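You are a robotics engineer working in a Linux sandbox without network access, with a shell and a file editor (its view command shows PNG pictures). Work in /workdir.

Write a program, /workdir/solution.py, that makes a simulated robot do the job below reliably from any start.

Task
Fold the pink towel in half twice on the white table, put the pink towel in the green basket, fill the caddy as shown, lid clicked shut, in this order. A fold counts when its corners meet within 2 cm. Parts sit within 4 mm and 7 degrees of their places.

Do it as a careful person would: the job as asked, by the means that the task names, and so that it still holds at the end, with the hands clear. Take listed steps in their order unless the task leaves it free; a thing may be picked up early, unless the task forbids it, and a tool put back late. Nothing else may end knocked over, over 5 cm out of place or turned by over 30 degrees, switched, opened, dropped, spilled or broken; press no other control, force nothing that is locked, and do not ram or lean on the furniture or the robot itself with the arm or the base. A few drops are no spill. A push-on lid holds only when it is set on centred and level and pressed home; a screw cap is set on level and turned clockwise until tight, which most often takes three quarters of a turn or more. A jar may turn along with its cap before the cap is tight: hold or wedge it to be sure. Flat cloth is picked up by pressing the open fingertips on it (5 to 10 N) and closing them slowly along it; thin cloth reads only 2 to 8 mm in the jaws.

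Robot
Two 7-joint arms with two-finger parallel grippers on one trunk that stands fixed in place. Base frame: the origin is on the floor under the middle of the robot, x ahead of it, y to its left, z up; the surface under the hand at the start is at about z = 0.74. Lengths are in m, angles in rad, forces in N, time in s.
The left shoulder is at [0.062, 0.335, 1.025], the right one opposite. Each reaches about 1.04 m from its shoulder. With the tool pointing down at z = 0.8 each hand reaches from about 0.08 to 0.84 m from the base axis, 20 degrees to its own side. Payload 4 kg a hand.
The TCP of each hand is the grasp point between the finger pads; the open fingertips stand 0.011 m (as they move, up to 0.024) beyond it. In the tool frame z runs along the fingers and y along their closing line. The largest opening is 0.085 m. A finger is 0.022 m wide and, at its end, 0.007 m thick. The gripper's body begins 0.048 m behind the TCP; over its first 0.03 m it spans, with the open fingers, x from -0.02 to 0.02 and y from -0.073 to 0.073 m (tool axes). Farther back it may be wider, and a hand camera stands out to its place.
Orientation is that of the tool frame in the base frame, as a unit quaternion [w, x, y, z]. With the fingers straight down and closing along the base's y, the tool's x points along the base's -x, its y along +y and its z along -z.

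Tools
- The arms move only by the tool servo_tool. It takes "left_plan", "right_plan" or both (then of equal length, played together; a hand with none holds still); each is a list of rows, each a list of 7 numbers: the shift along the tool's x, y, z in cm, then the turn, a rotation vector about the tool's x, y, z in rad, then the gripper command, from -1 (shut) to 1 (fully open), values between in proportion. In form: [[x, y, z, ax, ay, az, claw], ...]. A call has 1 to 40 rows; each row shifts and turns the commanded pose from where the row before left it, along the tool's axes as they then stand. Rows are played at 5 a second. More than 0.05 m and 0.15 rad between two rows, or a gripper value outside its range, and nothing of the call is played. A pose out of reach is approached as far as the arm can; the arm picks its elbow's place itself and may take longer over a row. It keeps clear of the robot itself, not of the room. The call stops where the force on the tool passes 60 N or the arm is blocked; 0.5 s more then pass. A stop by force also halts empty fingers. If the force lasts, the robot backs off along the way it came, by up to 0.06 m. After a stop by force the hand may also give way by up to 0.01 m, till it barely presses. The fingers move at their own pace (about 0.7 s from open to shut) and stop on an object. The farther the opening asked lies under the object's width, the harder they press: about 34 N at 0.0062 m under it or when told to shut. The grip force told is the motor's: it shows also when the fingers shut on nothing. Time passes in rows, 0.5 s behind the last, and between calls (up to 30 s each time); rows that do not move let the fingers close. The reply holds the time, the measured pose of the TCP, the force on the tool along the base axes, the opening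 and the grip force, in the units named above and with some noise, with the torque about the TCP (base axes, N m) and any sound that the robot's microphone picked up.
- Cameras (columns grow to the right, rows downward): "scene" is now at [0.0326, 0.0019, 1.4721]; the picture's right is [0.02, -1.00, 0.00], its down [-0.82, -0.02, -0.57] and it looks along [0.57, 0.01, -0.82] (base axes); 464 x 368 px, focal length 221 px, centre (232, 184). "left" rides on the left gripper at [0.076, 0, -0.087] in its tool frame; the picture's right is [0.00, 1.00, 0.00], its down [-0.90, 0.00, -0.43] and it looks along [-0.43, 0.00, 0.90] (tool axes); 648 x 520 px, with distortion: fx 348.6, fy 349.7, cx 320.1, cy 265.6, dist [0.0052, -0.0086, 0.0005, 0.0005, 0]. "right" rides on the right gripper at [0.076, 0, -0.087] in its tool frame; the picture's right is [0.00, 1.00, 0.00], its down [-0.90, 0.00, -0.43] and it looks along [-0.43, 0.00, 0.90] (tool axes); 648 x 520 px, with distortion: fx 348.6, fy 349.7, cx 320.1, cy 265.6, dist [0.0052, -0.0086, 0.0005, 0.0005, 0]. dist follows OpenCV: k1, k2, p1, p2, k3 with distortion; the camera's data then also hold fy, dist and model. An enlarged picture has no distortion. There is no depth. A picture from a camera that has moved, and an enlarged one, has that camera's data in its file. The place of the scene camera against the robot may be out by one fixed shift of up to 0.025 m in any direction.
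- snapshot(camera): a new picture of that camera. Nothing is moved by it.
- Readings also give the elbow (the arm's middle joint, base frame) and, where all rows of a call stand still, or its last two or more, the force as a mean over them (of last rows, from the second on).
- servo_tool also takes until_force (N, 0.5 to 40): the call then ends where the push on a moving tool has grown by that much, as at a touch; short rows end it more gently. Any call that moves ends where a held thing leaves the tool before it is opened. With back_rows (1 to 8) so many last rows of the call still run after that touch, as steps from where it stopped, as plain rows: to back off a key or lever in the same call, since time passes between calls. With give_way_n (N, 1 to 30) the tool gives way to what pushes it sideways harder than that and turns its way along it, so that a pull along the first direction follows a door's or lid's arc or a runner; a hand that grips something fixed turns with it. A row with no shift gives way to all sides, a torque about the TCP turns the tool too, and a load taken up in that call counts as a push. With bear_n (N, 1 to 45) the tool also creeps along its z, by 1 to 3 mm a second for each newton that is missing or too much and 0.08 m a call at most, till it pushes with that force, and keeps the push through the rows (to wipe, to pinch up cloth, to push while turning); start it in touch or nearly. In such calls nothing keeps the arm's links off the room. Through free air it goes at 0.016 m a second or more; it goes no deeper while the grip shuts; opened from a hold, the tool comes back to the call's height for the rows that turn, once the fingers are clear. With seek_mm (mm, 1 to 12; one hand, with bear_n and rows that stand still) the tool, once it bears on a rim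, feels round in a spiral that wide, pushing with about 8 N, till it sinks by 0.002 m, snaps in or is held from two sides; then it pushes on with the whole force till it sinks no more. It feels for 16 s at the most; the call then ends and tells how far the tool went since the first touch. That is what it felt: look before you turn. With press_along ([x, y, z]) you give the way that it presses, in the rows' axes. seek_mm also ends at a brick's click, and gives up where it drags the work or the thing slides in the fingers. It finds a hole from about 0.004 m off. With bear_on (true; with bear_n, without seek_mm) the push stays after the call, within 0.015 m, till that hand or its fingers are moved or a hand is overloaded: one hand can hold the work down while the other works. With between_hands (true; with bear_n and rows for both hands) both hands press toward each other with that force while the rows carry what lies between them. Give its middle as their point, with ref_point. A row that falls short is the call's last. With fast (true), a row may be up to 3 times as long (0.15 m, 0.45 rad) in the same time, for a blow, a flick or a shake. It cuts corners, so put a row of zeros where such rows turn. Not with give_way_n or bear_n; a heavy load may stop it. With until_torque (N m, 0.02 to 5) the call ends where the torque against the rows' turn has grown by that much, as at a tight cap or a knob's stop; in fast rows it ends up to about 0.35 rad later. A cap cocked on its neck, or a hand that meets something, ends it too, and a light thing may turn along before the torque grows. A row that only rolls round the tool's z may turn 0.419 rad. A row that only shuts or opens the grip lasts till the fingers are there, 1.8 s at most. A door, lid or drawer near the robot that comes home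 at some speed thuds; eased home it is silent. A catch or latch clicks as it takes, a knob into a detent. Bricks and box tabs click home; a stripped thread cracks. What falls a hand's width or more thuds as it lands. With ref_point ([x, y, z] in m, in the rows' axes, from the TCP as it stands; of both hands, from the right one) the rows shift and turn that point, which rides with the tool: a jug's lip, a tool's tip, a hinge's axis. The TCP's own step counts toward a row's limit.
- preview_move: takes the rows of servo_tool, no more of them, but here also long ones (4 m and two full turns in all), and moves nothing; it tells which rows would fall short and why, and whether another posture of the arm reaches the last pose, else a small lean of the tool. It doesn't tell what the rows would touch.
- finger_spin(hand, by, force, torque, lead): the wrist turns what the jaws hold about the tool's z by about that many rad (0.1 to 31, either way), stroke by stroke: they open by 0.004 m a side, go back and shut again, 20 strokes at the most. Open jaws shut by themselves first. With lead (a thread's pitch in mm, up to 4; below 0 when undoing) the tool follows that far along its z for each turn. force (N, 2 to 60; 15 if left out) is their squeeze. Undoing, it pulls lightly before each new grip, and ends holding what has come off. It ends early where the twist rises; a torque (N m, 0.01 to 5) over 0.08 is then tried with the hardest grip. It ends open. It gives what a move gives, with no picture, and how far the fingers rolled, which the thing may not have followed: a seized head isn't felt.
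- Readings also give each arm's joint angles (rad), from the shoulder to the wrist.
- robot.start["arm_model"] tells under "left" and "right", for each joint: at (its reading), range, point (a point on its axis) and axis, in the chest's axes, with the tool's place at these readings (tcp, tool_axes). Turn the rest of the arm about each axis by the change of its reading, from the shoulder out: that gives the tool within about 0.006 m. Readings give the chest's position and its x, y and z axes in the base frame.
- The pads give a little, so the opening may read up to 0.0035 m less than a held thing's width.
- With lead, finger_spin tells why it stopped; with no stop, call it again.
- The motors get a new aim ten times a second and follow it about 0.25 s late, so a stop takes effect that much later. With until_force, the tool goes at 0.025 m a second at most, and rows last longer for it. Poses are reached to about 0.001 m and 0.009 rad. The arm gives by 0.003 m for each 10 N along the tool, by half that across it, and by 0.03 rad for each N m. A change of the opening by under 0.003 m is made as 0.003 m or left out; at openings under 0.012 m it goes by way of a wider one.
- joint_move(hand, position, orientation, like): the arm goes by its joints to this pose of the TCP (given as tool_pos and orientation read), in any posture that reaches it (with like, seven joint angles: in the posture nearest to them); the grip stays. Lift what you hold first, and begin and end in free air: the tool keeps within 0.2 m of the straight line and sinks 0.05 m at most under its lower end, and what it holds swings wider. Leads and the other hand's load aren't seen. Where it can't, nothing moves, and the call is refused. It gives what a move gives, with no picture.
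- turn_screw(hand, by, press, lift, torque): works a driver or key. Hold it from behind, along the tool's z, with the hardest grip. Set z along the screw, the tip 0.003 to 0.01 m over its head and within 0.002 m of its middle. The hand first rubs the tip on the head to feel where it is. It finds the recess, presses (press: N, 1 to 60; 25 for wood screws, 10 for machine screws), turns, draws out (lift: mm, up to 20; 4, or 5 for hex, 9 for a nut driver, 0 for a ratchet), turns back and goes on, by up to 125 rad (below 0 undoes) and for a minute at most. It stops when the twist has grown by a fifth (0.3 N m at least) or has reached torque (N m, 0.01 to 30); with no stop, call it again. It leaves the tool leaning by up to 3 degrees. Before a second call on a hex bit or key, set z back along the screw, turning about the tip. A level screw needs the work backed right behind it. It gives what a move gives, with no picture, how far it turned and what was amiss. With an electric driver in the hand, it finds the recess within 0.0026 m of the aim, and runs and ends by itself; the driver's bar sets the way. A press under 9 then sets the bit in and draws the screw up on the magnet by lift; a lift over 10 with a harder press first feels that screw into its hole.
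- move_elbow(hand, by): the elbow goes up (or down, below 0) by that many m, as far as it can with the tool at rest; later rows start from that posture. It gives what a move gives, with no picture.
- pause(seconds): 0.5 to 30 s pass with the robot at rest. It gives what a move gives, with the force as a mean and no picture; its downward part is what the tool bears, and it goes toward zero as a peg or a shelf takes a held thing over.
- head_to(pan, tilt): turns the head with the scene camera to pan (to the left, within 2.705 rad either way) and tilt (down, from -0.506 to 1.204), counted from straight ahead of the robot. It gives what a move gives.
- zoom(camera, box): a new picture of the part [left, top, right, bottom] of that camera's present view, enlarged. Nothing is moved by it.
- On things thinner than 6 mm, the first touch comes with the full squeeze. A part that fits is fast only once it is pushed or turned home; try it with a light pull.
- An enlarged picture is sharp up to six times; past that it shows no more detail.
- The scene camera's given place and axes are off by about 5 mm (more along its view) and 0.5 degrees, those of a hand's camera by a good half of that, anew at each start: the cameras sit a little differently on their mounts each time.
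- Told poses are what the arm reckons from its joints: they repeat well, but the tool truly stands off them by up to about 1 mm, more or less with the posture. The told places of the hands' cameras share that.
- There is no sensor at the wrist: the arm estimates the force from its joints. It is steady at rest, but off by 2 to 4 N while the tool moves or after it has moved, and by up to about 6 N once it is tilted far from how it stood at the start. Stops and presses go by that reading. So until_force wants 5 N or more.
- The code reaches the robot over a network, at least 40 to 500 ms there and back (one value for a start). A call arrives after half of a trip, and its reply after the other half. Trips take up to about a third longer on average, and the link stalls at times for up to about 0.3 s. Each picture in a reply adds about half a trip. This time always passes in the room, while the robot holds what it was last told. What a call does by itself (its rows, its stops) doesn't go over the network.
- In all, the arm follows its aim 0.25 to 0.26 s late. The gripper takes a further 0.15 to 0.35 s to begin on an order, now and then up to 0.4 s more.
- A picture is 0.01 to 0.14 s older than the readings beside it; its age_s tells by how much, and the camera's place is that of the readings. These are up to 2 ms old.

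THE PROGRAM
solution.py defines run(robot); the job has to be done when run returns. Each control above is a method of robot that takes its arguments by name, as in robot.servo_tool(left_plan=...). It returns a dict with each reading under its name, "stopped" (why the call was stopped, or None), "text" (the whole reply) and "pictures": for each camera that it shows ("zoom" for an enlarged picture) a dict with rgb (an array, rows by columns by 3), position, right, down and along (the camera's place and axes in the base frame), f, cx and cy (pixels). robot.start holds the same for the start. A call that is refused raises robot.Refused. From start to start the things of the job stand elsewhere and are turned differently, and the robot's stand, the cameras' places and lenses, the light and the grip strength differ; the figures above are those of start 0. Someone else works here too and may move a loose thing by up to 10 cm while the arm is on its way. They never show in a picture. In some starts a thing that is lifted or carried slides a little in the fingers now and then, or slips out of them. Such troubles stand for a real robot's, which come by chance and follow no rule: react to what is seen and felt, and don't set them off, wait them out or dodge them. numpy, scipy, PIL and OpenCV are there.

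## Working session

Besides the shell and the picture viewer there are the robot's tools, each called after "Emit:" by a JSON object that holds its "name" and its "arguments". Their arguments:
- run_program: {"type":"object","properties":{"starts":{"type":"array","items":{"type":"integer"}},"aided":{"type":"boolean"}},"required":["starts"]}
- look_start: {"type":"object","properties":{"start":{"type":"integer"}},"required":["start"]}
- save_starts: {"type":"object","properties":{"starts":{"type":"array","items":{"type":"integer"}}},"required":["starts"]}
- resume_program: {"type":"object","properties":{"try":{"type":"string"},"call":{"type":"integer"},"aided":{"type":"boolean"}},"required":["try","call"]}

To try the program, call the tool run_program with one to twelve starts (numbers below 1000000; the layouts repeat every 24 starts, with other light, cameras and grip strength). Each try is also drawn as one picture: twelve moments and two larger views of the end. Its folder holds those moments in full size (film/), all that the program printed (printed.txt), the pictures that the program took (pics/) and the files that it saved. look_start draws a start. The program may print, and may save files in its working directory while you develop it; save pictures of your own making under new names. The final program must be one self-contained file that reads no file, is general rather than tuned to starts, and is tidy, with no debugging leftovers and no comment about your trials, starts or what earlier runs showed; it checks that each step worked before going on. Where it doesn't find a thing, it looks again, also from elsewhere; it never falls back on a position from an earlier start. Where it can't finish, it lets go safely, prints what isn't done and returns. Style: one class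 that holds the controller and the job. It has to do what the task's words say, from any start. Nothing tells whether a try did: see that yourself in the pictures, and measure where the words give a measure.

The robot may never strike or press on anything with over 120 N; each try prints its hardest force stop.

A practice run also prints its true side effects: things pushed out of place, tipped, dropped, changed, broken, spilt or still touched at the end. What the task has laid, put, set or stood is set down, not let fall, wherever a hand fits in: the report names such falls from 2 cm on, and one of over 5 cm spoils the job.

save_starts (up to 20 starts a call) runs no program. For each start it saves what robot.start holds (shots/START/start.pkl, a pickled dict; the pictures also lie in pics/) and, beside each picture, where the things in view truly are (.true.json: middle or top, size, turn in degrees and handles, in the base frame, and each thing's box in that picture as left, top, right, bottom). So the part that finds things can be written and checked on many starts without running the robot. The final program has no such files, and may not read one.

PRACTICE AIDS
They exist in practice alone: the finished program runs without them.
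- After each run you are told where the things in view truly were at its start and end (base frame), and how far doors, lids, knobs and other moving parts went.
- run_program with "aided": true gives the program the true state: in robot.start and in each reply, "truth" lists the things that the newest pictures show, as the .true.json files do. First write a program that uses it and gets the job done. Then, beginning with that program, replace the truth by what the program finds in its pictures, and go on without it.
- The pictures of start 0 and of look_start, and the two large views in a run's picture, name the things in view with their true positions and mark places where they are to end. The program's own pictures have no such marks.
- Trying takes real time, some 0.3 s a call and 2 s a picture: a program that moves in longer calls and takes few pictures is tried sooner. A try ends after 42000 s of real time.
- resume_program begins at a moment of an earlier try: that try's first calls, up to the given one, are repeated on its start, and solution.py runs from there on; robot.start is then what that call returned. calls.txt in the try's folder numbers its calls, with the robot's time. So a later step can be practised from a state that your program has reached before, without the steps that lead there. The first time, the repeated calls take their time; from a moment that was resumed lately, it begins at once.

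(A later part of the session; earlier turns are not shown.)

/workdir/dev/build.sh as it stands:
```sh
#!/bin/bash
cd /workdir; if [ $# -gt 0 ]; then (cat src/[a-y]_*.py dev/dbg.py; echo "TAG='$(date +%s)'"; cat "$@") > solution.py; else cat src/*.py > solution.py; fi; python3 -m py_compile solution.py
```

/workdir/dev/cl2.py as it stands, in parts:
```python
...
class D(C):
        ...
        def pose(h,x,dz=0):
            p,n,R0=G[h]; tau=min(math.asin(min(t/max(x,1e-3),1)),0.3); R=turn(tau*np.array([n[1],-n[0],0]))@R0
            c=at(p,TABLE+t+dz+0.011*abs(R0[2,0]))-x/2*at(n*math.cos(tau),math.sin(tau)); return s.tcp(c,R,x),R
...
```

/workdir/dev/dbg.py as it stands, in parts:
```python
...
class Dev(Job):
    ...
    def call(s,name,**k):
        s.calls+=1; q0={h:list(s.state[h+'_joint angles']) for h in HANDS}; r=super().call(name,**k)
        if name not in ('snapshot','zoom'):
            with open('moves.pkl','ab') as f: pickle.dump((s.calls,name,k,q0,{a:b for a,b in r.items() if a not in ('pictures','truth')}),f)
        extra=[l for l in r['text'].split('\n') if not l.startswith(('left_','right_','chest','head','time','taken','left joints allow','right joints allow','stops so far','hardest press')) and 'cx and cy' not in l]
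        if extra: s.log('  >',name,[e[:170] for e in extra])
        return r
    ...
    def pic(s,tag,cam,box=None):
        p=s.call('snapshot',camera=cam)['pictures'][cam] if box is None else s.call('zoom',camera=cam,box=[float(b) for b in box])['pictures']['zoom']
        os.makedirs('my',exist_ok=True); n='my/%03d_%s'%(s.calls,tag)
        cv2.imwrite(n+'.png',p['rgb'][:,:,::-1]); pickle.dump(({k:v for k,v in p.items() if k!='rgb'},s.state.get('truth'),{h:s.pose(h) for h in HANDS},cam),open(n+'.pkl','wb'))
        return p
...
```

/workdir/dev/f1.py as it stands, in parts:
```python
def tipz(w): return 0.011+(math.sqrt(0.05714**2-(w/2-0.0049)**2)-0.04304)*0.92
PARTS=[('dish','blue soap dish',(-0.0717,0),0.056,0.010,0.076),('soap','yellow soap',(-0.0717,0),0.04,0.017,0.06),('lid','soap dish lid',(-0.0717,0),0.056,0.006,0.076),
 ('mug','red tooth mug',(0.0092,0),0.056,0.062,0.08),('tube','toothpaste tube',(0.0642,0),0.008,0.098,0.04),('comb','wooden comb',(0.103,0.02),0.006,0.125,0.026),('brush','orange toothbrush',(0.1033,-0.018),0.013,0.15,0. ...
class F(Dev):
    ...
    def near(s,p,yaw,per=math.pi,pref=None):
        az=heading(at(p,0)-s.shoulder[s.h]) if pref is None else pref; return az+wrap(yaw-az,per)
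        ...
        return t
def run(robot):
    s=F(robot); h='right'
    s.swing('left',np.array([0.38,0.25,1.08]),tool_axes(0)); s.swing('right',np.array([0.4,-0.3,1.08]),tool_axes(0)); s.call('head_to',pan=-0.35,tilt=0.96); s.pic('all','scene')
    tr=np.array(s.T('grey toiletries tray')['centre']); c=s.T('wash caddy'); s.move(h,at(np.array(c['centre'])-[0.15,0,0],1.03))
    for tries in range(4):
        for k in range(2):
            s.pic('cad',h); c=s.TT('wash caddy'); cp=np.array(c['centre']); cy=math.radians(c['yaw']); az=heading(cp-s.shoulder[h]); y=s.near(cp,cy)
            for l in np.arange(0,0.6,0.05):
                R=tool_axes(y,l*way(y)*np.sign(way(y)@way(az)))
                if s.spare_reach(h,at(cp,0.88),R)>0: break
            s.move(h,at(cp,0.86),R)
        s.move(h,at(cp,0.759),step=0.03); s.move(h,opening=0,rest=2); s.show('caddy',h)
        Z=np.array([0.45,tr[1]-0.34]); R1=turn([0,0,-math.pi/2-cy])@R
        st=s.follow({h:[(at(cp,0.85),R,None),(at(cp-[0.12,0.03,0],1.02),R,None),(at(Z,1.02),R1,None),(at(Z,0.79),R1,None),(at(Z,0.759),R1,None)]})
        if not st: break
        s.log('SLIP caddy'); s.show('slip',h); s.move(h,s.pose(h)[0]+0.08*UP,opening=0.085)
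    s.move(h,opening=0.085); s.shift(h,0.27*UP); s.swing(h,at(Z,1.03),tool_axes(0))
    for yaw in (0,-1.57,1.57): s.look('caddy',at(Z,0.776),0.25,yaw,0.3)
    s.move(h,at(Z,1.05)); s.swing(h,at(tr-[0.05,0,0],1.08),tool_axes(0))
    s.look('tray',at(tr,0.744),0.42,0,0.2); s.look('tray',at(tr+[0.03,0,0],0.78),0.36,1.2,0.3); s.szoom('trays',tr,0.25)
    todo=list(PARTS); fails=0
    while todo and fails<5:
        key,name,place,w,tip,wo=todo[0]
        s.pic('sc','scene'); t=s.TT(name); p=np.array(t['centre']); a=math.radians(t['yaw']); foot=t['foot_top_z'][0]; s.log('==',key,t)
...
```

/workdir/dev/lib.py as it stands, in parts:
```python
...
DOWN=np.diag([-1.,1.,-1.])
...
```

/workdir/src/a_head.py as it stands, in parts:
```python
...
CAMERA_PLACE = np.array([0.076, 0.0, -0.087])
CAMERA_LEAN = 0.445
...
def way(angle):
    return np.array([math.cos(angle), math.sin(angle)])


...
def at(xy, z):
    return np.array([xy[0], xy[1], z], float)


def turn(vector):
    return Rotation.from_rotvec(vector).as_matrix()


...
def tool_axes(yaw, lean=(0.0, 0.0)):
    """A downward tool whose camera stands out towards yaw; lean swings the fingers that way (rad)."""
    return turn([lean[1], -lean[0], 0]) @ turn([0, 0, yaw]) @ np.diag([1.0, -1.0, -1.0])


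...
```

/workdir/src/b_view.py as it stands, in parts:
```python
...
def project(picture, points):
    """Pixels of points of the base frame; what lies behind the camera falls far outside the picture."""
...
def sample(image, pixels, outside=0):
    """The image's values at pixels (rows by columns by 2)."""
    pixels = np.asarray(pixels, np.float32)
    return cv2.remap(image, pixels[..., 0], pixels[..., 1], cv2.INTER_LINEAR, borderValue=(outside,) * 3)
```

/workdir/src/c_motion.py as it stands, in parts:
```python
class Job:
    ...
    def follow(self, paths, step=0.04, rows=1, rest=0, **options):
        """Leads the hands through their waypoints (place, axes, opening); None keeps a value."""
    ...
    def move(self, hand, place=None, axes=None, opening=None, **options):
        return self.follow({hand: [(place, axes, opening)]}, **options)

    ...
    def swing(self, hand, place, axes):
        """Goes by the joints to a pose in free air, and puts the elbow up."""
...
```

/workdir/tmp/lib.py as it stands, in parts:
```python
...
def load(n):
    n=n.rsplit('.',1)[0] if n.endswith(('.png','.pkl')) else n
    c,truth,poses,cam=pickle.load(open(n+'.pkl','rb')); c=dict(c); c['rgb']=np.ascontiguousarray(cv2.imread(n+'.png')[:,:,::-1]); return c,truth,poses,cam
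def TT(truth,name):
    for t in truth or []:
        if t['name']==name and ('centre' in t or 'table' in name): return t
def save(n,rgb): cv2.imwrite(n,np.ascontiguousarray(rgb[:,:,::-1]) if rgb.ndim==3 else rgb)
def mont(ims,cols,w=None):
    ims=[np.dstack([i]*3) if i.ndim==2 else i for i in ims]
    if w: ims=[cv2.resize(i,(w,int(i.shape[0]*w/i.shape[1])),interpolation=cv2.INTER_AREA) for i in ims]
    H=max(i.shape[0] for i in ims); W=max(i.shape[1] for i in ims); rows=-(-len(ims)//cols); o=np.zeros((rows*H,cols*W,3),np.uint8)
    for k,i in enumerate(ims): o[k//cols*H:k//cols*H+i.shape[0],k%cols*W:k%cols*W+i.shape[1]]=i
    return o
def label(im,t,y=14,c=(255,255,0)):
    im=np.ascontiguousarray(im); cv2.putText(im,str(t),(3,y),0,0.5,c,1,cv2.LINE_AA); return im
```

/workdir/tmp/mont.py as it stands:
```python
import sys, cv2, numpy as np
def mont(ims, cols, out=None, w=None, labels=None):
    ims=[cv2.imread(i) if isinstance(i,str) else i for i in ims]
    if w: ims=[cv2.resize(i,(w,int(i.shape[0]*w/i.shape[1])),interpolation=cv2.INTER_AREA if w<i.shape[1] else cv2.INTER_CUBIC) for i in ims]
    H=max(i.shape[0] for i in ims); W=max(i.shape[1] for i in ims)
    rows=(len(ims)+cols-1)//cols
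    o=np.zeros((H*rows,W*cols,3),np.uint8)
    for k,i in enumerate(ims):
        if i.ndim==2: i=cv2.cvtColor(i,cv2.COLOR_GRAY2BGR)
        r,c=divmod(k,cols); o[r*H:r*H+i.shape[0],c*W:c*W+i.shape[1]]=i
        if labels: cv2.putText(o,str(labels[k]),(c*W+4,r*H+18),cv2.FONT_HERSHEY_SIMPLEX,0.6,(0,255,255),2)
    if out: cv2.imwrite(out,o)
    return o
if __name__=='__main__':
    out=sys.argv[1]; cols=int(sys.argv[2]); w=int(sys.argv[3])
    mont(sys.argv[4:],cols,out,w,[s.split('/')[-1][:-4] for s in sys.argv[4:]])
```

```bash
cd /workdir; for n in 5 19 24 26 34 36 43 45; do echo "--- $n";  grep -A40 "REL brush hover" runs/016_start$n/log.txt | grep -E "toothbrush|down r|heard" | sed -e "s/'name': //; s/'size': [^]]*\], //g; s/, 'box': [^]]*\]//g; s/'//g; s/ r[0-9]*\]/]/" | cut -c1-190; done; cd runs; python3 /workdir/tmp/mont.py /workdir/tmp/m.png 4 440 016_start{26,19,45,34}/my/*brush_{down,rel}.png 016_start{26,19,45,43}/my/*end.png
```

```text
--- 5
[218 394s] down r [0.4325, -0.7259, 0.9193] F [-1.0, 0.5, -1.4] gap 0.0108 24.9 elb [ 0.25 -0.51  1.36] q7 0.887
[219 394s] {orange toothbrush, centre: [0.432, -0.726, 0.835], yaw: -90.0, tilt: 0, foot_top_z: [0.746, 0.924]}
[222 398s] {orange toothbrush, centre: [0.431, -0.726, 0.835], yaw: -90.0, tilt: 0, foot_top_z: [0.746, 0.924]} {name: wash caddy, centre: [0.45, -0.623, 0.758], yaw: -90.0, tilt: 0, foot_to
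[226 403s] {orange toothbrush, centre: [0.431, -0.726, 0.835], yaw: -90.0, tilt: 0, foot_top_z: [0.746, 0.924]}
--- 19
[204 340s] down r [0.4337, -0.7485, 0.9484] F [-0.6, 0.9, -0.3] gap 0.0108 32.2 elb [ 0.24 -0.52  1.35] q7 0.873
[205 340s] {orange toothbrush, centre: [0.434, -0.749, 0.865], yaw: -90.0, tilt: 0, foot_top_z: [0.776, 0.954]}
[207 343s]   > servo_tool [heard: thud, thud]
[208 343s] {orange toothbrush, centre: [0.238, -0.696, 0.006], yaw: 98.0, tilt: 90, foot_top_z: [-0.002, 0.014]} {name: wash caddy, centre: [0.452, -0.646, 0.758], yaw: -90.0, tilt: 0, foot_
--- 24
[204 313s] down r [0.4361, -0.7629, 0.949] F [0.4, 1.6, 0.8] gap 0.0109 16.2 elb [ 0.24 -0.53  1.35] q7 0.902
[205 313s] {orange toothbrush, centre: [0.436, -0.763, 0.865], yaw: -89.0, tilt: 0, foot_top_z: [0.776, 0.954]}
[208 316s] {orange toothbrush, centre: [0.422, -0.758, 0.834], yaw: -87.0, tilt: 9, foot_top_z: [0.745, 0.924]} {name: wash caddy, centre: [0.452, -0.659, 0.758], yaw: -89.0, tilt: 0, foot_t
[212 321s] {orange toothbrush, centre: [0.422, -0.758, 0.834], yaw: -87.0, tilt: 9, foot_top_z: [0.745, 0.924]}
--- 26
[205 338s] down r [0.4298, -0.7173, 0.9198] F [-0.1, -0.1, 0.9] gap 0.0108 29.1 elb [ 0.24 -0.5   1.36] q7 0.873
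[206 338s] {orange toothbrush, centre: [0.429, -0.717, 0.835], yaw: -90.0, tilt: 0, foot_top_z: [0.746, 0.924]}
[209 342s] {orange toothbrush, centre: [0.417, -0.719, 0.834], yaw: -90.0, tilt: 8, foot_top_z: [0.745, 0.924]} {name: wash caddy, centre: [0.447, -0.613, 0.758], yaw: -90.0, tilt: 0, foot_t
[213 347s] {orange toothbrush, centre: [0.417, -0.719, 0.834], yaw: -90.0, tilt: 8, foot_top_z: [0.745, 0.924]}
--- 34
[205 346s] down r [0.4357, -0.6909, 0.9198] F [1.9, 0.2, 4.1] gap 0.0113 9.4 elb [ 0.24 -0.49  1.37] q7 0.799
[206 346s] {orange toothbrush, centre: [0.435, -0.691, 0.835], yaw: -90.0, tilt: 1, foot_top_z: [0.746, 0.924]}
[209 350s] {orange toothbrush, centre: [0.423, -0.689, 0.834], yaw: -90.0, tilt: 8, foot_top_z: [0.745, 0.924]} {name: wash caddy, centre: [0.454, -0.588, 0.758], yaw: -90.0, tilt: 0, foot_t
[213 354s] {orange toothbrush, centre: [0.423, -0.689, 0.834], yaw: -90.0, tilt: 8, foot_top_z: [0.745, 0.924]}
--- 36
[204 319s] down r [0.4307, -0.7676, 0.9197] F [1.2, 0.4, 1.5] gap 0.0108 20.4 elb [ 0.24 -0.54  1.34] q7 0.909
[205 319s] {orange toothbrush, centre: [0.431, -0.767, 0.835], yaw: -90.0, tilt: 0, foot_top_z: [0.746, 0.924]}
[208 322s] {orange toothbrush, centre: [0.431, -0.767, 0.835], yaw: -90.0, tilt: 0, foot_top_z: [0.746, 0.924]} {name: wash caddy, centre: [0.45, -0.664, 0.758], yaw: -90.0, tilt: 0, foot_to
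[212 327s] {orange toothbrush, centre: [0.431, -0.767, 0.835], yaw: -90.0, tilt: 0, foot_top_z: [0.746, 0.924]}
--- 43
[204 344s] down r [0.4339, -0.752, 0.9198] F [-1.4, 0.6, 2.3] gap 0.0107 19.2 elb [ 0.24 -0.53  1.35] q7 0.887
[205 344s] {orange toothbrush, centre: [0.433, -0.752, 0.835], yaw: -90.0, tilt: 0, foot_top_z: [0.746, 0.924]}
[208 348s] {orange toothbrush, centre: [0.433, -0.752, 0.835], yaw: -90.0, tilt: 0, foot_top_z: [0.746, 0.924]} {name: wash caddy, centre: [0.452, -0.649, 0.758], yaw: -90.0, tilt: 0, foot_t
[212 354s] {orange toothbrush, centre: [0.433, -0.752, 0.835], yaw: -90.0, tilt: 0, foot_top_z: [0.746, 0.924]}
--- 45
[219 367s] down r [0.4318, -0.7954, 0.9492] F [-0.8, 0.4, -0.7] gap 0.0109 24.1 elb [ 0.24 -0.56  1.33] q7 0.916
[220 367s] {orange toothbrush, centre: [0.432, -0.795, 0.865], yaw: -90.0, tilt: 1, foot_top_z: [0.776, 0.954]}
[221 369s]   > servo_tool [heard: thud]
[222 370s]   > servo_tool [heard: thud, thud]
[223 370s] {orange toothbrush, centre: [0.364, -0.787, 0.006], yaw: 92.0, tilt: 90, foot_top_z: [-0.002, 0.014]} {name: wash caddy, centre: [0.45, -0.691, 0.758], yaw: -90.0, tilt: 0, foot_t
```

View /workdir/tmp/m.png

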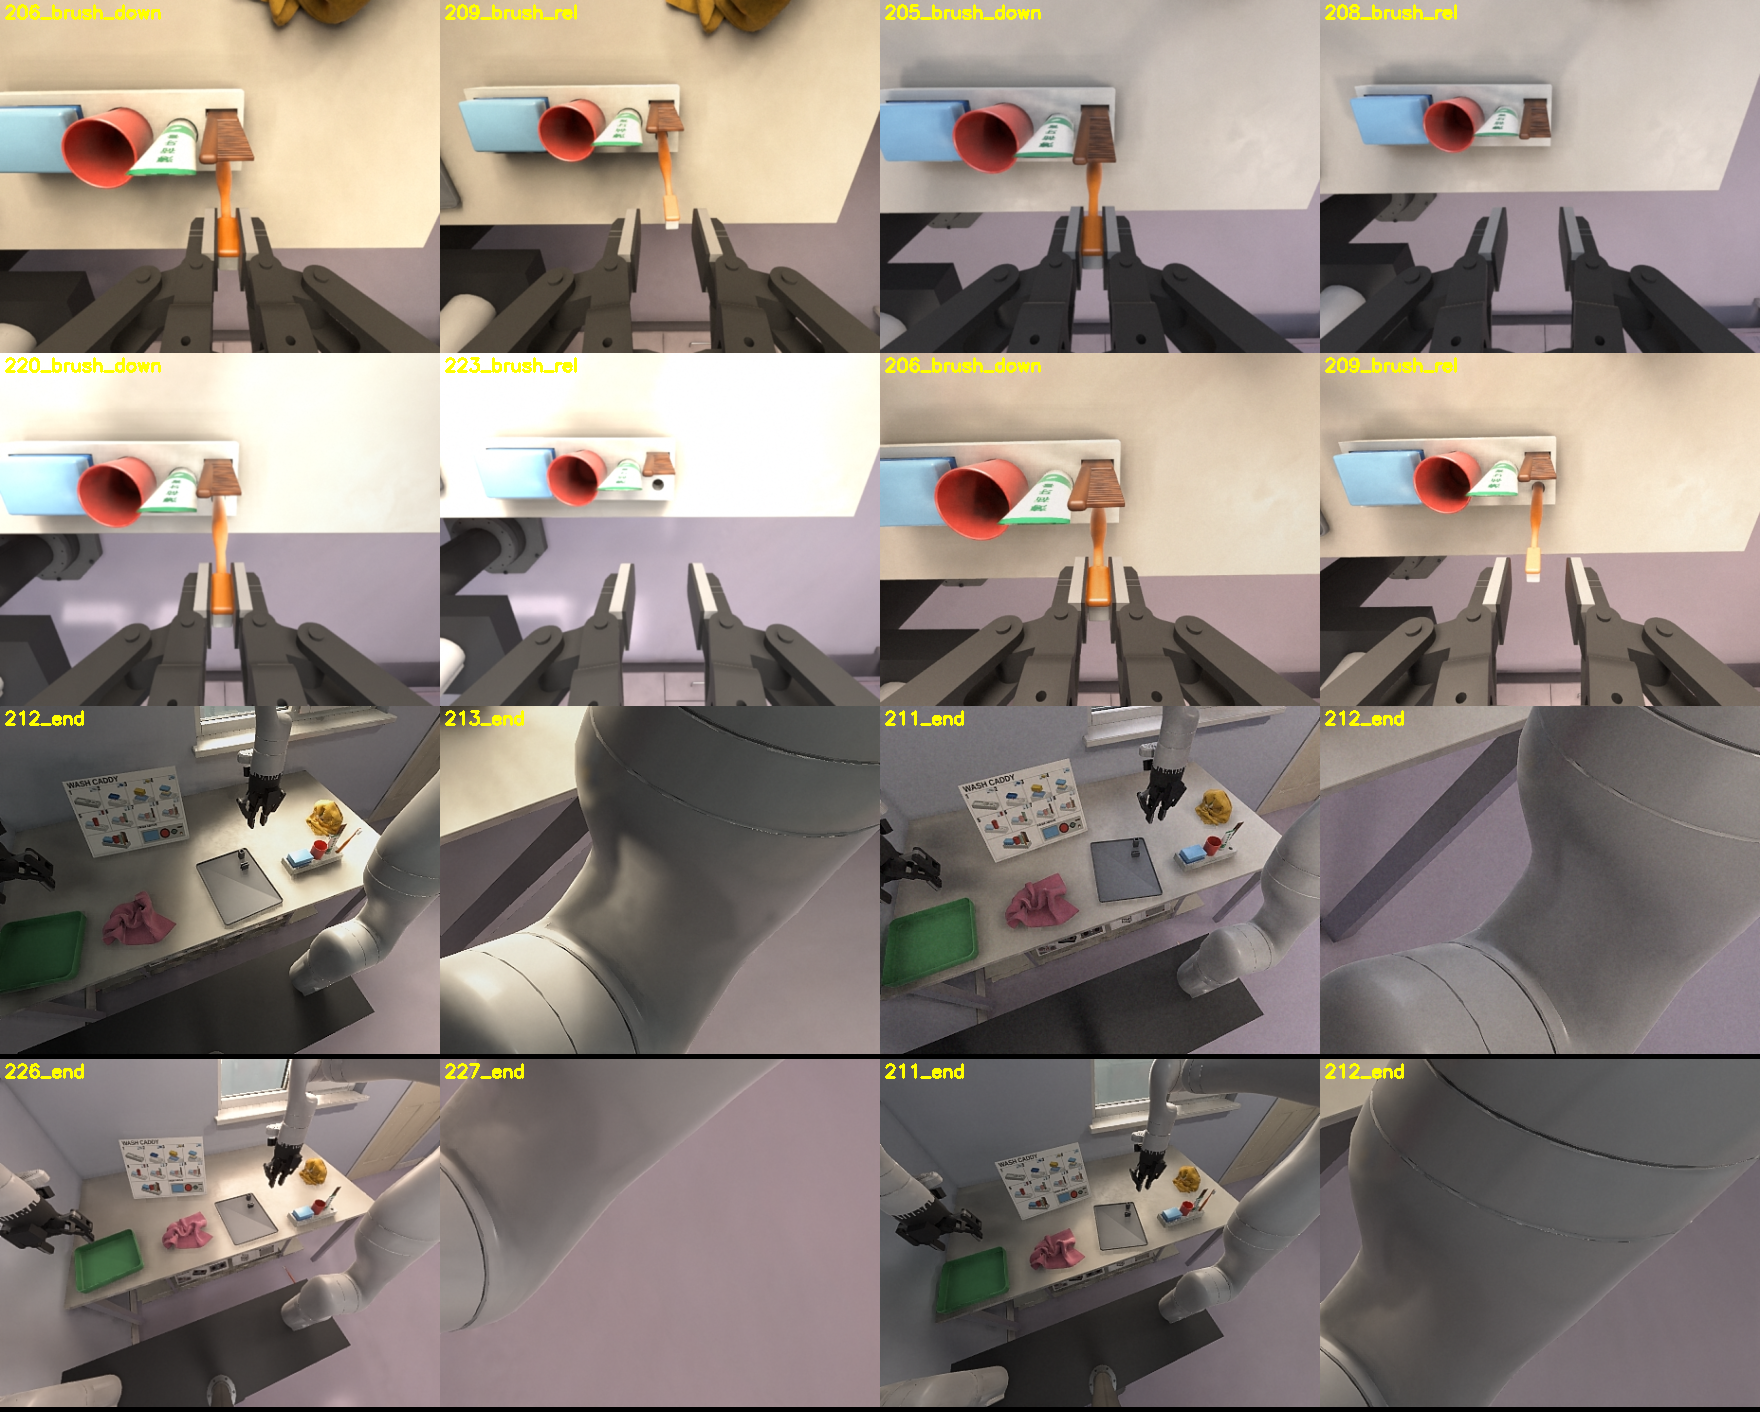

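```bash
cd /workdir
cat > tmp/t2.py <<'E'
from lib import *
ims=[]
def side(n,name,plane_yaw,half=0.03,H=0.2):
    p,truth,poses,cam=load(n); t=TT(truth,name); c=np.array(t['centre']); a=math.radians(t['yaw'])+plane_yaw
    u,v=np.meshgrid(np.arange(-half,half,0.00025),np.arange(H-0.01,-0.01,-0.00025))
    P=np.dstack([c[:2]+u[...,None]*way(a),t['foot_top_z'][0]+v]); im=sample(p['rgb'],project(p,P))
    for z in np.arange(0,H-0.01,0.01): cv2.line(im,(0,int((H-0.01-z)/0.00025)),(8,int((H-0.01-z)/0.00025)),(255,0,0),1)
    cv2.line(im,(im.shape[1]//2,0),(im.shape[1]//2,800),(0,0,255),1)
    return label(im,'%s t%d'%(n.split('/')[-1][4:-4],t['tilt']))
R='/workdir/runs/016_start43/my/'
g=lambda s:sorted(glob.glob(R+'*'+s+'.png'))
for n,name,y in [(g('brush_up')[0],'orange toothbrush',0),(g('_tray')[0],'orange toothbrush',0),(g('soap_high')[0],'orange toothbrush',1.57),(g('dish_high')[0],'orange toothbrush',1.57),(g('lid_high')[0],'wooden comb',0),(g('dish_high')[0],'wooden comb',0),(g('dish_high')[0],'toothpaste tube',0),(g('lid_high')[0],'toothpaste tube',1.57)]:
    try: ims.append(side(n,name,y))
    except Exception as e: print(n,e)
save('/workdir/tmp/m.png',mont(ims,8))
E
cd tmp; python3 t2.py
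```

```text
(no output)
```

View /workdir/tmp/m.png

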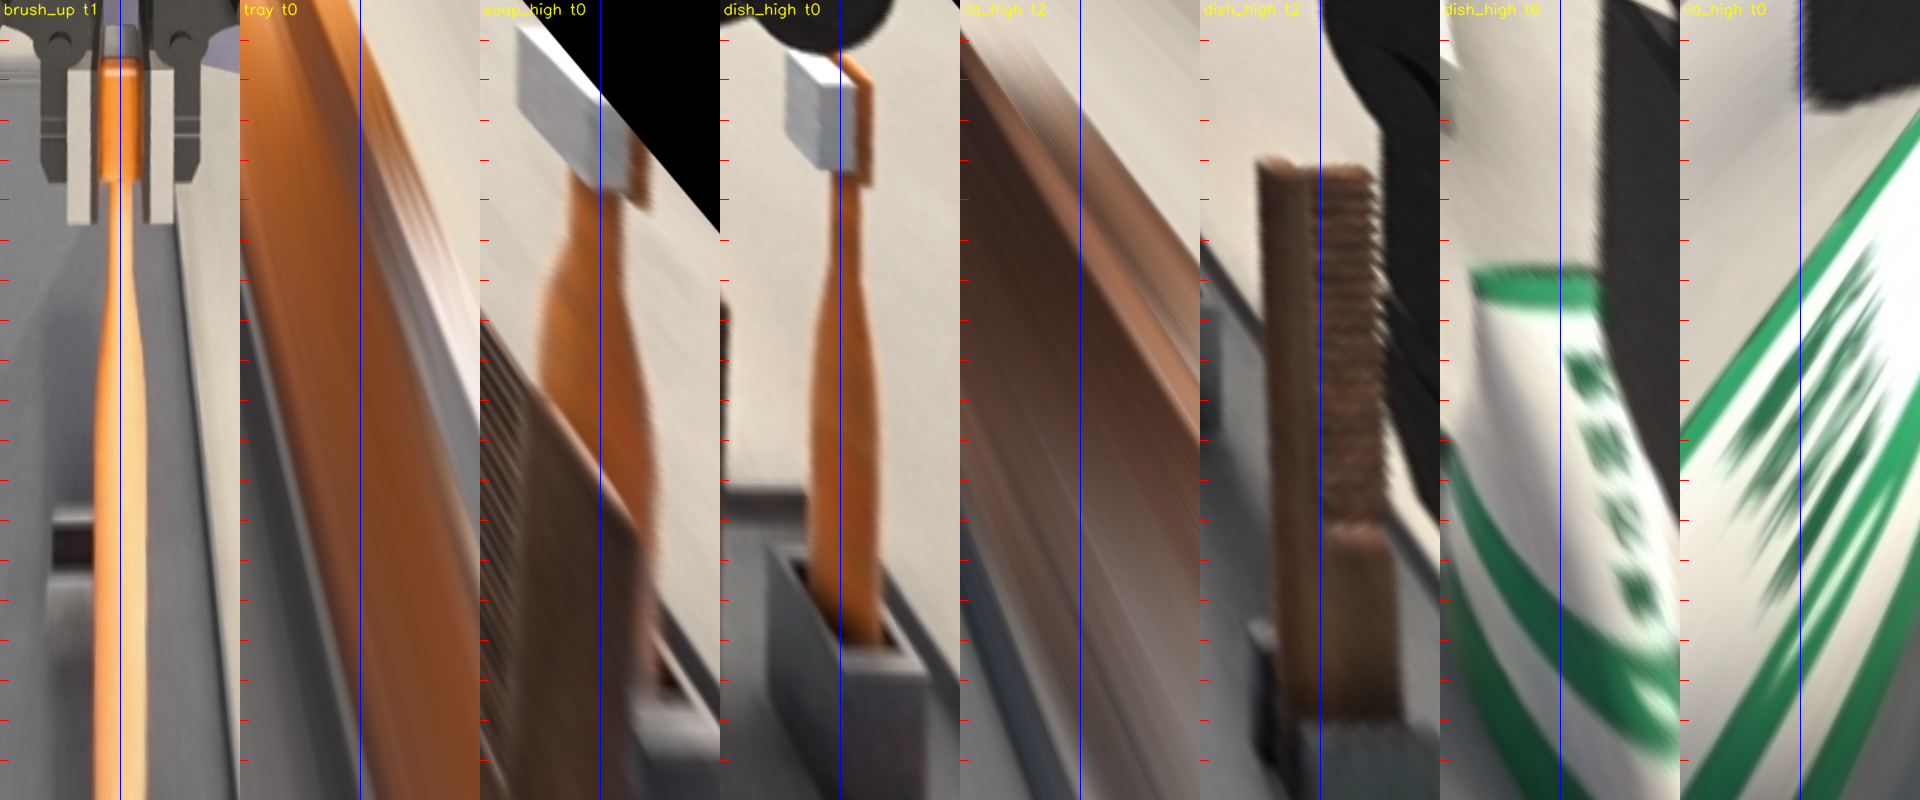

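```bash
cd /workdir; python3 - <<'E'
s=open('dev/f1.py').read()
s=s[:s.index('def run(robot)')]+'''def run(robot):
    s=F(robot); h='right'
    s.swing('right',np.array([0.4,-0.3,1.08]),tool_axes(0)); s.call('head_to',pan=-0.2,tilt=0.96)
    S=np.array([0.5,-0.12,1.05]); RL=tool_axes(math.pi/2,(0,-(math.pi/2-CAMERA_LEAN))); s.swing('left',np.array([0.38,0.25,1.08]),tool_axes(0))
    s.move('left',np.array([0.5,0.24,1.0])-RL@CAMERA_PLACE,RL)
    for key,name,place,w,tip,wo in PARTS:
        s.pic('sc','scene'); t=s.TT(name); p=np.array(t['centre']); a=math.radians(t['yaw']); foot=t['foot_top_z'][0]
        yaw={'brush':s.near(p,a+math.pi/2),'mug':0.3,'tube':s.near(p,a),'lid':s.near(p,a)}.get(key,a+math.pi); R=tool_axes(yaw); z=foot+tip+tipz(w)
        s.follow({h:[(at(s.pose(h)[0],1.02),None,None),(at(p,1.02),R,wo)]},step=0.048); s.pic(key+'_high',h); p=np.array(s.TT(name)['centre'])
        s.move(h,at(p,z),step=0.03); s.move(h,opening=max(w-0.008,0),rest=2); s.move(h,at(p,1.06)); s.move(h,S)
        for y in (0,math.pi/2):
            s.move(h,S,tool_axes(y)); c=s.pic(key+'_side','left'); u,v=project(c,(S-[0,0,(z-foot)/2-0.01])[None])[0]; k=105 if z-foot>0.08 else 60
            s.pic(key+'_zoom','left',[u-k*1.246,v-k,u+k*1.246,v+k]); s.pic(key+'_own',h)
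        s.move(h,at(p,1.06),R); s.move(h,at(p,z+0.001),step=0.02); s.move(h,opening=wo); s.move(h,at(p,1.02))
        if key=='comb': s.move(h,at(p,1.05))
'''
open('dev/f2.py','w').write(s)
E
dev/build.sh dev/f2.py
```

```text
(no output)
```

Emit:
{"name": "run_program", "arguments": {"starts": [13], "aided": true}}

```text
start 13: the program ran to its end; ended at 252 s after 138 calls; force stops 0; side effects: none; picture: runs/017_start13/film.png
truly, at the start (base frame, m): pink towel middle [0.516, 0.106, 0.757], its own corners [[0.563, 0.118, 0.743], [0.461, 0.211, 0.747], [0.444, -0.026, 0.743], [0.638, 0.015, 0.744]], 43% lying open; white table top [0.78, -0.21, 0.74], turned -90.0 degrees; green basket top [0.516, 0.428, 0.744], turned -83.0 degrees; wash caddy middle [0.703, 0.089, 0.758], turned 96.0 degrees; blue soap dish middle [0.489, -0.194, 0.754], turned -87.0 degrees; yellow soap middle [0.494, -0.306, 0.757], turned -87.0 degrees; red tooth mug middle [0.687, -0.166, 0.788], turned -19.0 degrees; toothpaste tube middle [0.637, -0.078, 0.802], turned -3.0 degrees; wooden comb middle [0.643, -0.301, 0.819], turned -87.0 degrees; orange toothbrush middle [0.697, -0.314, 0.833], turned -87.0 degrees; soap dish lid middle [0.579, -0.189, 0.755], turned -87.0 degrees; green basket middle [0.516, 0.428, 0.76], turned -83.0 degrees; grey toiletries tray middle [0.586, -0.244, 0.762], turned -87.0 degrees
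truly, at the end (base frame, m): pink towel middle [0.516, 0.106, 0.757], its own corners [[0.563, 0.118, 0.743], [0.461, 0.211, 0.747], [0.444, -0.026, 0.743], [0.638, 0.015, 0.744]], 43% lying open; white table top [0.78, -0.21, 0.74], turned -90.0 degrees; green basket top [0.516, 0.428, 0.744], turned -83.0 degrees; wash caddy middle [0.703, 0.089, 0.758], turned 96.0 degrees; blue soap dish middle [0.489, -0.195, 0.754], turned -87.0 degrees; yellow soap middle [0.496, -0.306, 0.757], turned -87.0 degrees; red tooth mug middle [0.686, -0.166, 0.788], turned -19.0 degrees; toothpaste tube middle [0.639, -0.079, 0.802], turned -3.0 degrees; wooden comb middle [0.642, -0.302, 0.819], turned -87.0 degrees; orange toothbrush middle [0.699, -0.313, 0.833], turned -87.0 degrees; soap dish lid middle [0.579, -0.191, 0.755], turned -87.0 degrees; grey toiletries tray middle [0.587, -0.244, 0.762], turned -87.0 degrees; green basket middle [0.516, 0.428, 0.76], turned -83.0 degrees; wash caddy leaflet middle [0.918, 0.032, 0.873], turned -88.0 degrees
```

```bash
cd /workdir; cat > tmp/t2.py <<'E'
from lib import *
def side(n,name,half,H,S=0.0002):
    p,truth,poses,cam=load(n); t=TT(truth,name); c=np.array(t['centre']); P0,R=poses['right']
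    u,v=np.meshgrid(np.arange(-half,half,S),np.arange(H,-0.005,-S))
    P=np.dstack([P0[0]-u,np.full(u.shape,P0[1]),t['foot_top_z'][0]+v]); im=sample(p['rgb'],project(p,P))
    for z in np.arange(0,H,0.01): cv2.line(im,(0,int((H-z)/S)),(8,int((H-z)/S)),(255,0,0),1)
    return im
R='/workdir/runs/017_start13/my/'
g=lambda s:sorted(glob.glob(R+'*'+s+'.png'))
A=np.hstack([side(n,name,h,0.19) for k,name,h in (('brush','orange toothbrush',0.02),('comb','wooden comb',0.02),('tube','toothpaste tube',0.028),('mug','red tooth mug',0.032)) for n in g(k+'_zoom')])
B=np.hstack([side(n,name,h,0.035,0.00025) for k,name in (('dish','blue soap dish'),('soap','yellow soap'),('lid','soap dish lid')) for n,h in zip(g(k+'_zoom'),(0.048,0.034))])
save('/workdir/tmp/m.png',np.vstack([A,np.pad(B,((0,0),(0,max(A.shape[1]-B.shape[1],0)),(0,0)))[:,:A.shape[1]]]))
save('/workdir/tmp/a.png',mont([load(n)[0]['rgb'] for n in g('dish_side')+g('comb_side')],4,480))
E
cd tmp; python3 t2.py
```

```text
(no output)
```

View /workdir/tmp/m.png

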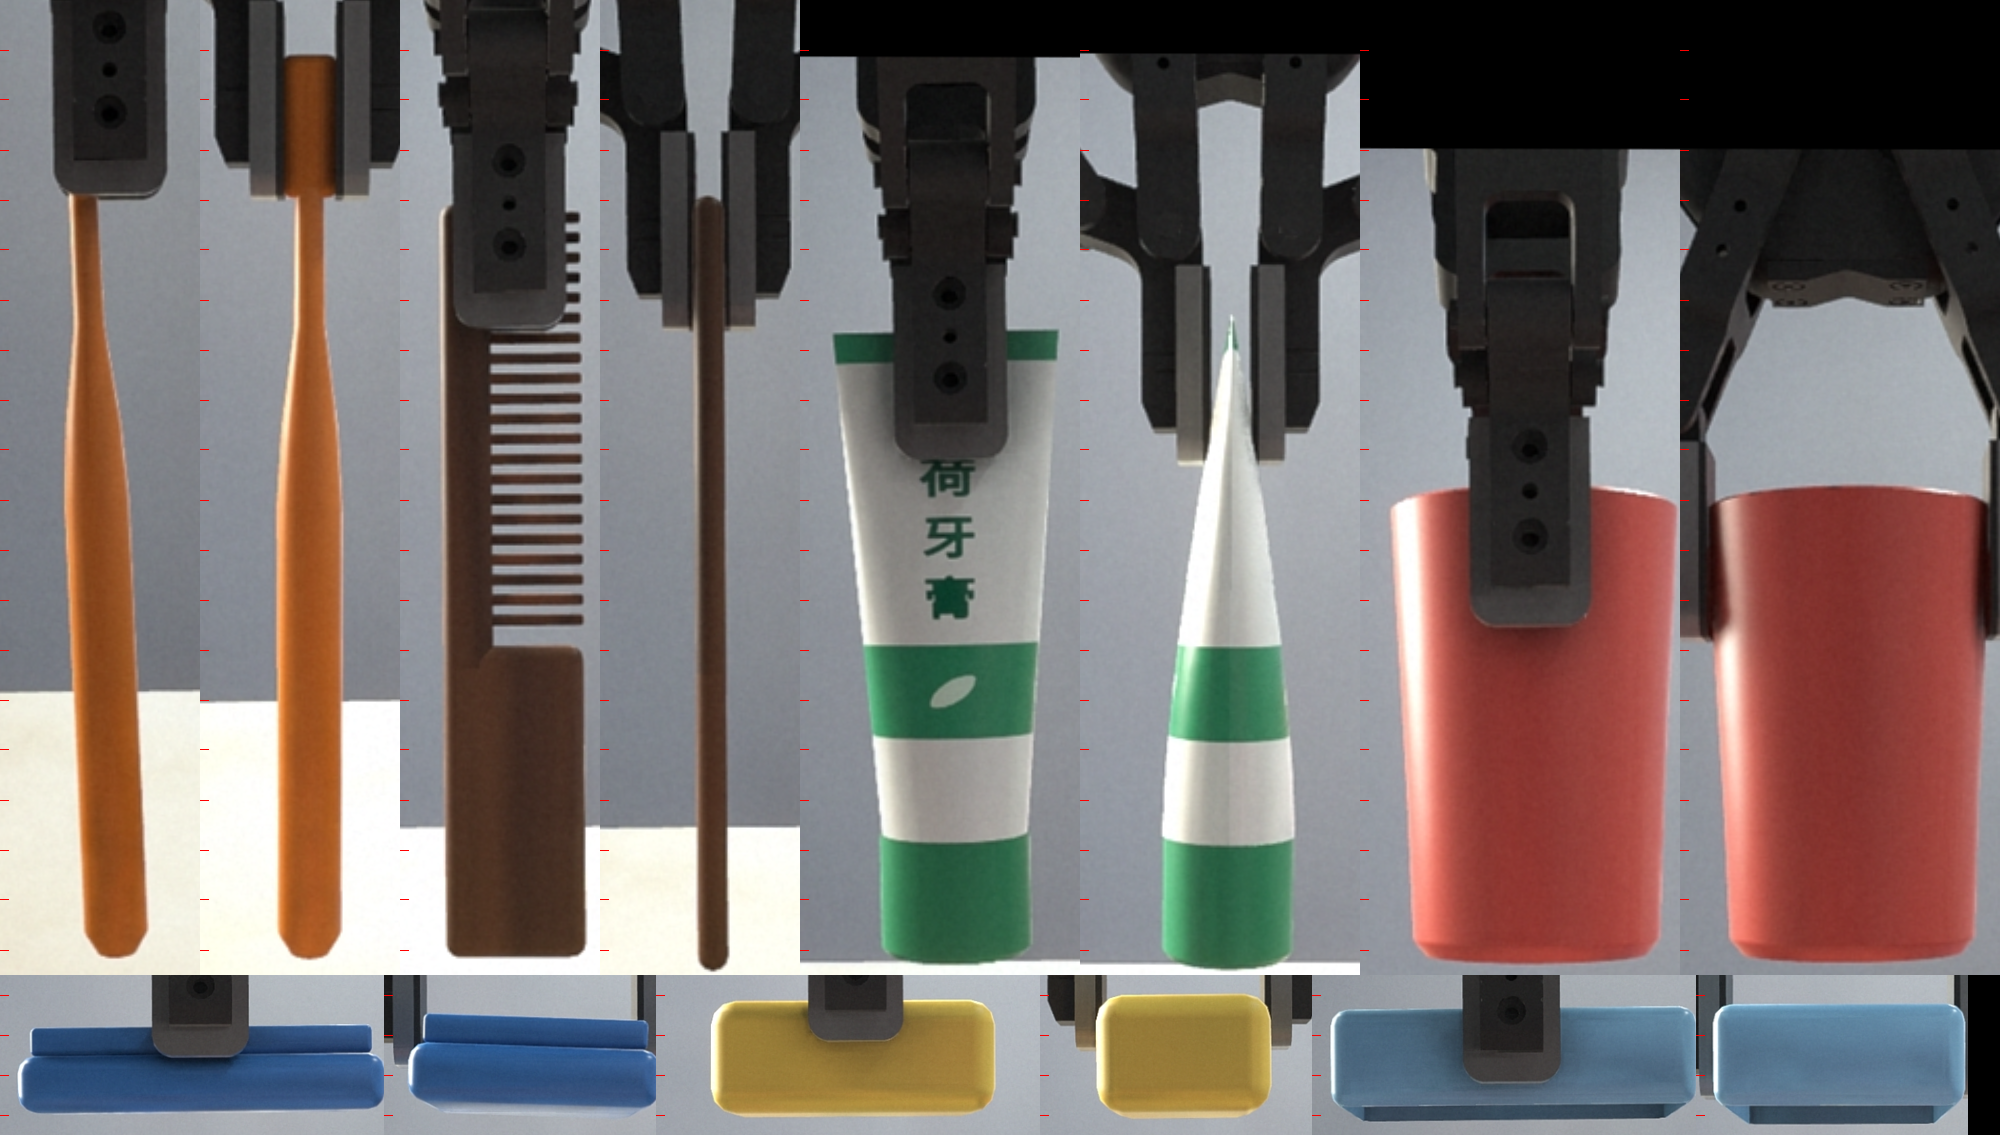

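View /workdir/tmp/a.png

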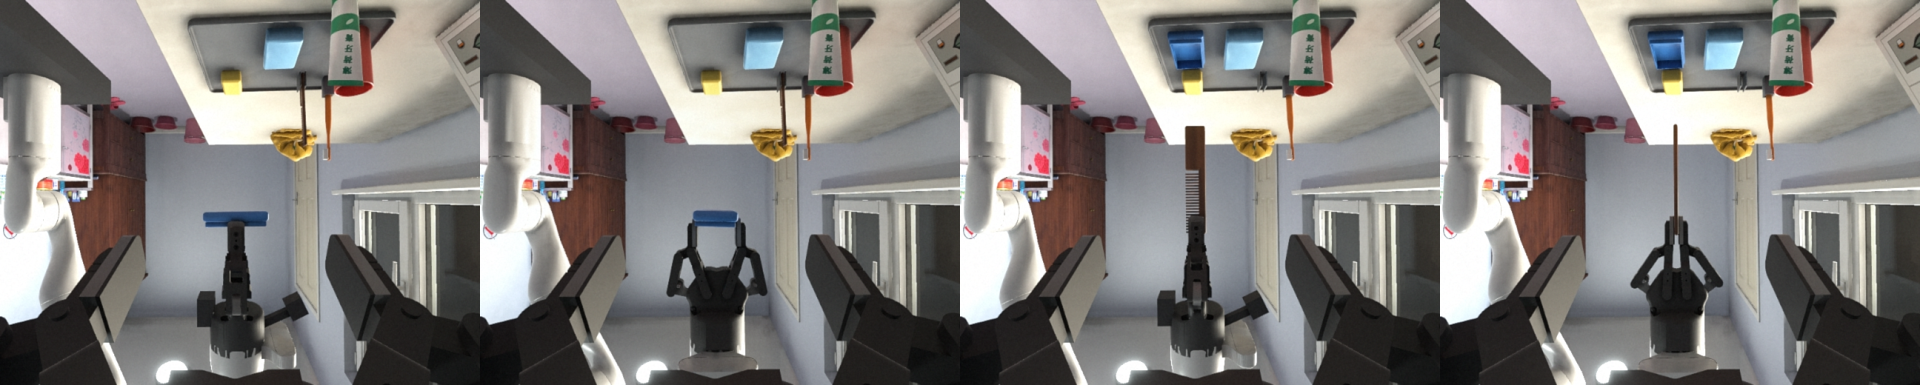

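```bash
cd /workdir
cat > tmp/stats.py <<'E'
from lib import *
def balanced(rgb):
    x=rgb.astype(np.float32); s=x[::4,::4].reshape(-1,3); hi,lo=s.max(1),s.min(1); g=s[(hi>70)&(hi<250)&(lo>0.68*hi)]
    k=np.median(g/g.mean(1,keepdims=True),0) if len(g)>100 else np.ones(3)
    return cv2.cvtColor(cv2.GaussianBlur(x,(0,0),0.8)/k.astype(np.float32)/255,cv2.COLOR_RGB2HSV),k
N={'dish':('blue soap dish',[(x,y,0.004) for x in(-.03,0,.03) for y in(-.02,0,.02)]),'soap':('yellow soap',[(x,y,0.02) for x in(-.025,0,.025) for y in(-.012,0,.012)]),'lid':('soap dish lid',[(x,y,0.02) for x in(-.035,0,.035) for y in(-.02,0,.02)]),
'mug':('red tooth mug',[(x,y,z) for x in(-.015,.015) for y in(-.015,.015) for z in(.02,.07)]),'comb':('wooden comb',[(x,0,z) for x in(-.009,0) for z in(.05,.09,.13)]),'brush':('orange toothbrush',[(0,.0025,z) for z in(.06,.075,.09)]),'tube':('toothpaste tube',[(x,y,.012) for x,y in((.012,0),(-.012,0),(0,.011),(0,-.011))]),
'tray':('grey toiletries tray',[(x,y,0.004) for x in(-.1,0,.1) for y in(-.135,-.05)]),'caddy':('wash caddy',[(.09,0,.036),(.06,.028,.036),(.06,-.028,.036),(.115,0,.036)])}
D={k:[] for k in N}; K=[]; D['towel']=[]; D['basket']=[]
files=[f for f in glob.glob('/workdir/runs/01[56]_*/my/*.png') if f.endswith(('tray.png','_high.png','_near.png','caddy.png'))]
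for f in files:
    p,truth,poses,cam=load(f); hsv,k=balanced(p['rgb']); K.append(k)
    for key,(name,pts) in N.items():
        t=TT(truth,name)
        if not t or t['tilt']>5: continue
        P=np.array(pts)@turn([0,0,math.radians(t['yaw'])]).T+at(t['centre'],t['foot_top_z'][0]); uv=project(p,P).round().astype(int)
        for u,v in uv:
            if 0<u<647 and 0<v<295: D[key].append(hsv[v,u])
    t=TT(truth,'pink towel')
    if t:
        for u,v in project(p,np.array(t['centre'])+np.random.randn(8,3)*[.02,.02,0]).round().astype(int):
            if 0<u<647 and 0<v<295: D['towel'].append(hsv[v,u])
    t=TT(truth,'green basket')
    if t:
        for u,v in project(p,np.array(t['centre'])+np.random.randn(8,3)*[.03,.03,0]).round().astype(int):
            if 0<u<647 and 0<v<295: D['basket'].append(hsv[v,u])
print(np.percentile(K,[0,50,100],0))
for k,v in D.items():
    v=np.array(v)
    if not len(v): continue
    if k=='tube': v=v[(v[:,1]>.25)&(abs(v[:,0]-150)<50)]
    c=v[v[:,1]>0.2] if k not in('tray','caddy') else v; h=c[:,0]; m=np.degrees(np.angle(np.exp(1j*np.radians(h)).mean())); h=m+(h-m+180)%360-180; q=[2,10,50,90,98]
    print('%-6s n=%4d H'%(k,len(v)),np.percentile(h,q).round(),'S',np.percentile(v[:,1],q).round(2),'V',np.percentile(v[:,2],q).round(2))
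E
cd tmp; python3 stats.py
```

```text
[[0.9884 0.9545 0.8434]
 [1.0523 1.0042 0.9423]
 [1.1376 1.0269 1.0298]]
dish   n= 359 H [-276. -156. -146. -143. -140.] S [0.13 0.27 0.64 0.74 0.79] V [0.23 0.35 0.65 1.   1.05]
soap   n= 318 H [ 46.  47.  54. 202. 206.] S [0.15 0.29 0.48 0.6  0.62] V [0.69 0.78 0.91 1.01 1.05]
lid    n= 815 H [-169. -159. -153. -151. -150.] S [0.15 0.27 0.39 0.43 0.44] V [0.59 0.7  0.89 1.04 1.06]
mug    n= 802 H [-4.  0.  3.  4.  5.] S [0.3  0.49 0.67 0.87 0.92] V [0.1  0.17 0.44 0.73 0.94]
comb   n= 557 H [ 8. 13. 19. 22. 25.] S [0.05 0.17 0.38 0.52 0.6 ] V [0.16 0.19 0.28 0.47 0.64]
brush  n= 333 H [18. 20. 24. 29. 34.] S [0.3  0.4  0.71 0.79 0.82] V [0.22 0.33 0.58 0.91 0.97]
tube   n=  89 H [139. 142. 149. 156. 164.] S [0.26 0.28 0.45 0.63 0.68] V [0.19 0.24 0.43 0.67 0.85]
tray   n= 347 H [-321. -180. -143. -137. -127.] S [0.01 0.02 0.07 0.11 0.14] V [0.32 0.37 0.49 0.63 0.71]
caddy  n= 139 H [-271. -226. -148. -136.  -94.] S [0.01 0.01 0.07 0.16 0.34] V [0.59 0.69 0.99 1.09 1.11]
towel  n= 193 H [-26. -24. -20. -16. -12.] S [0.3  0.34 0.39 0.44 0.46] V [0.28 0.37 0.58 0.8  0.94]
```

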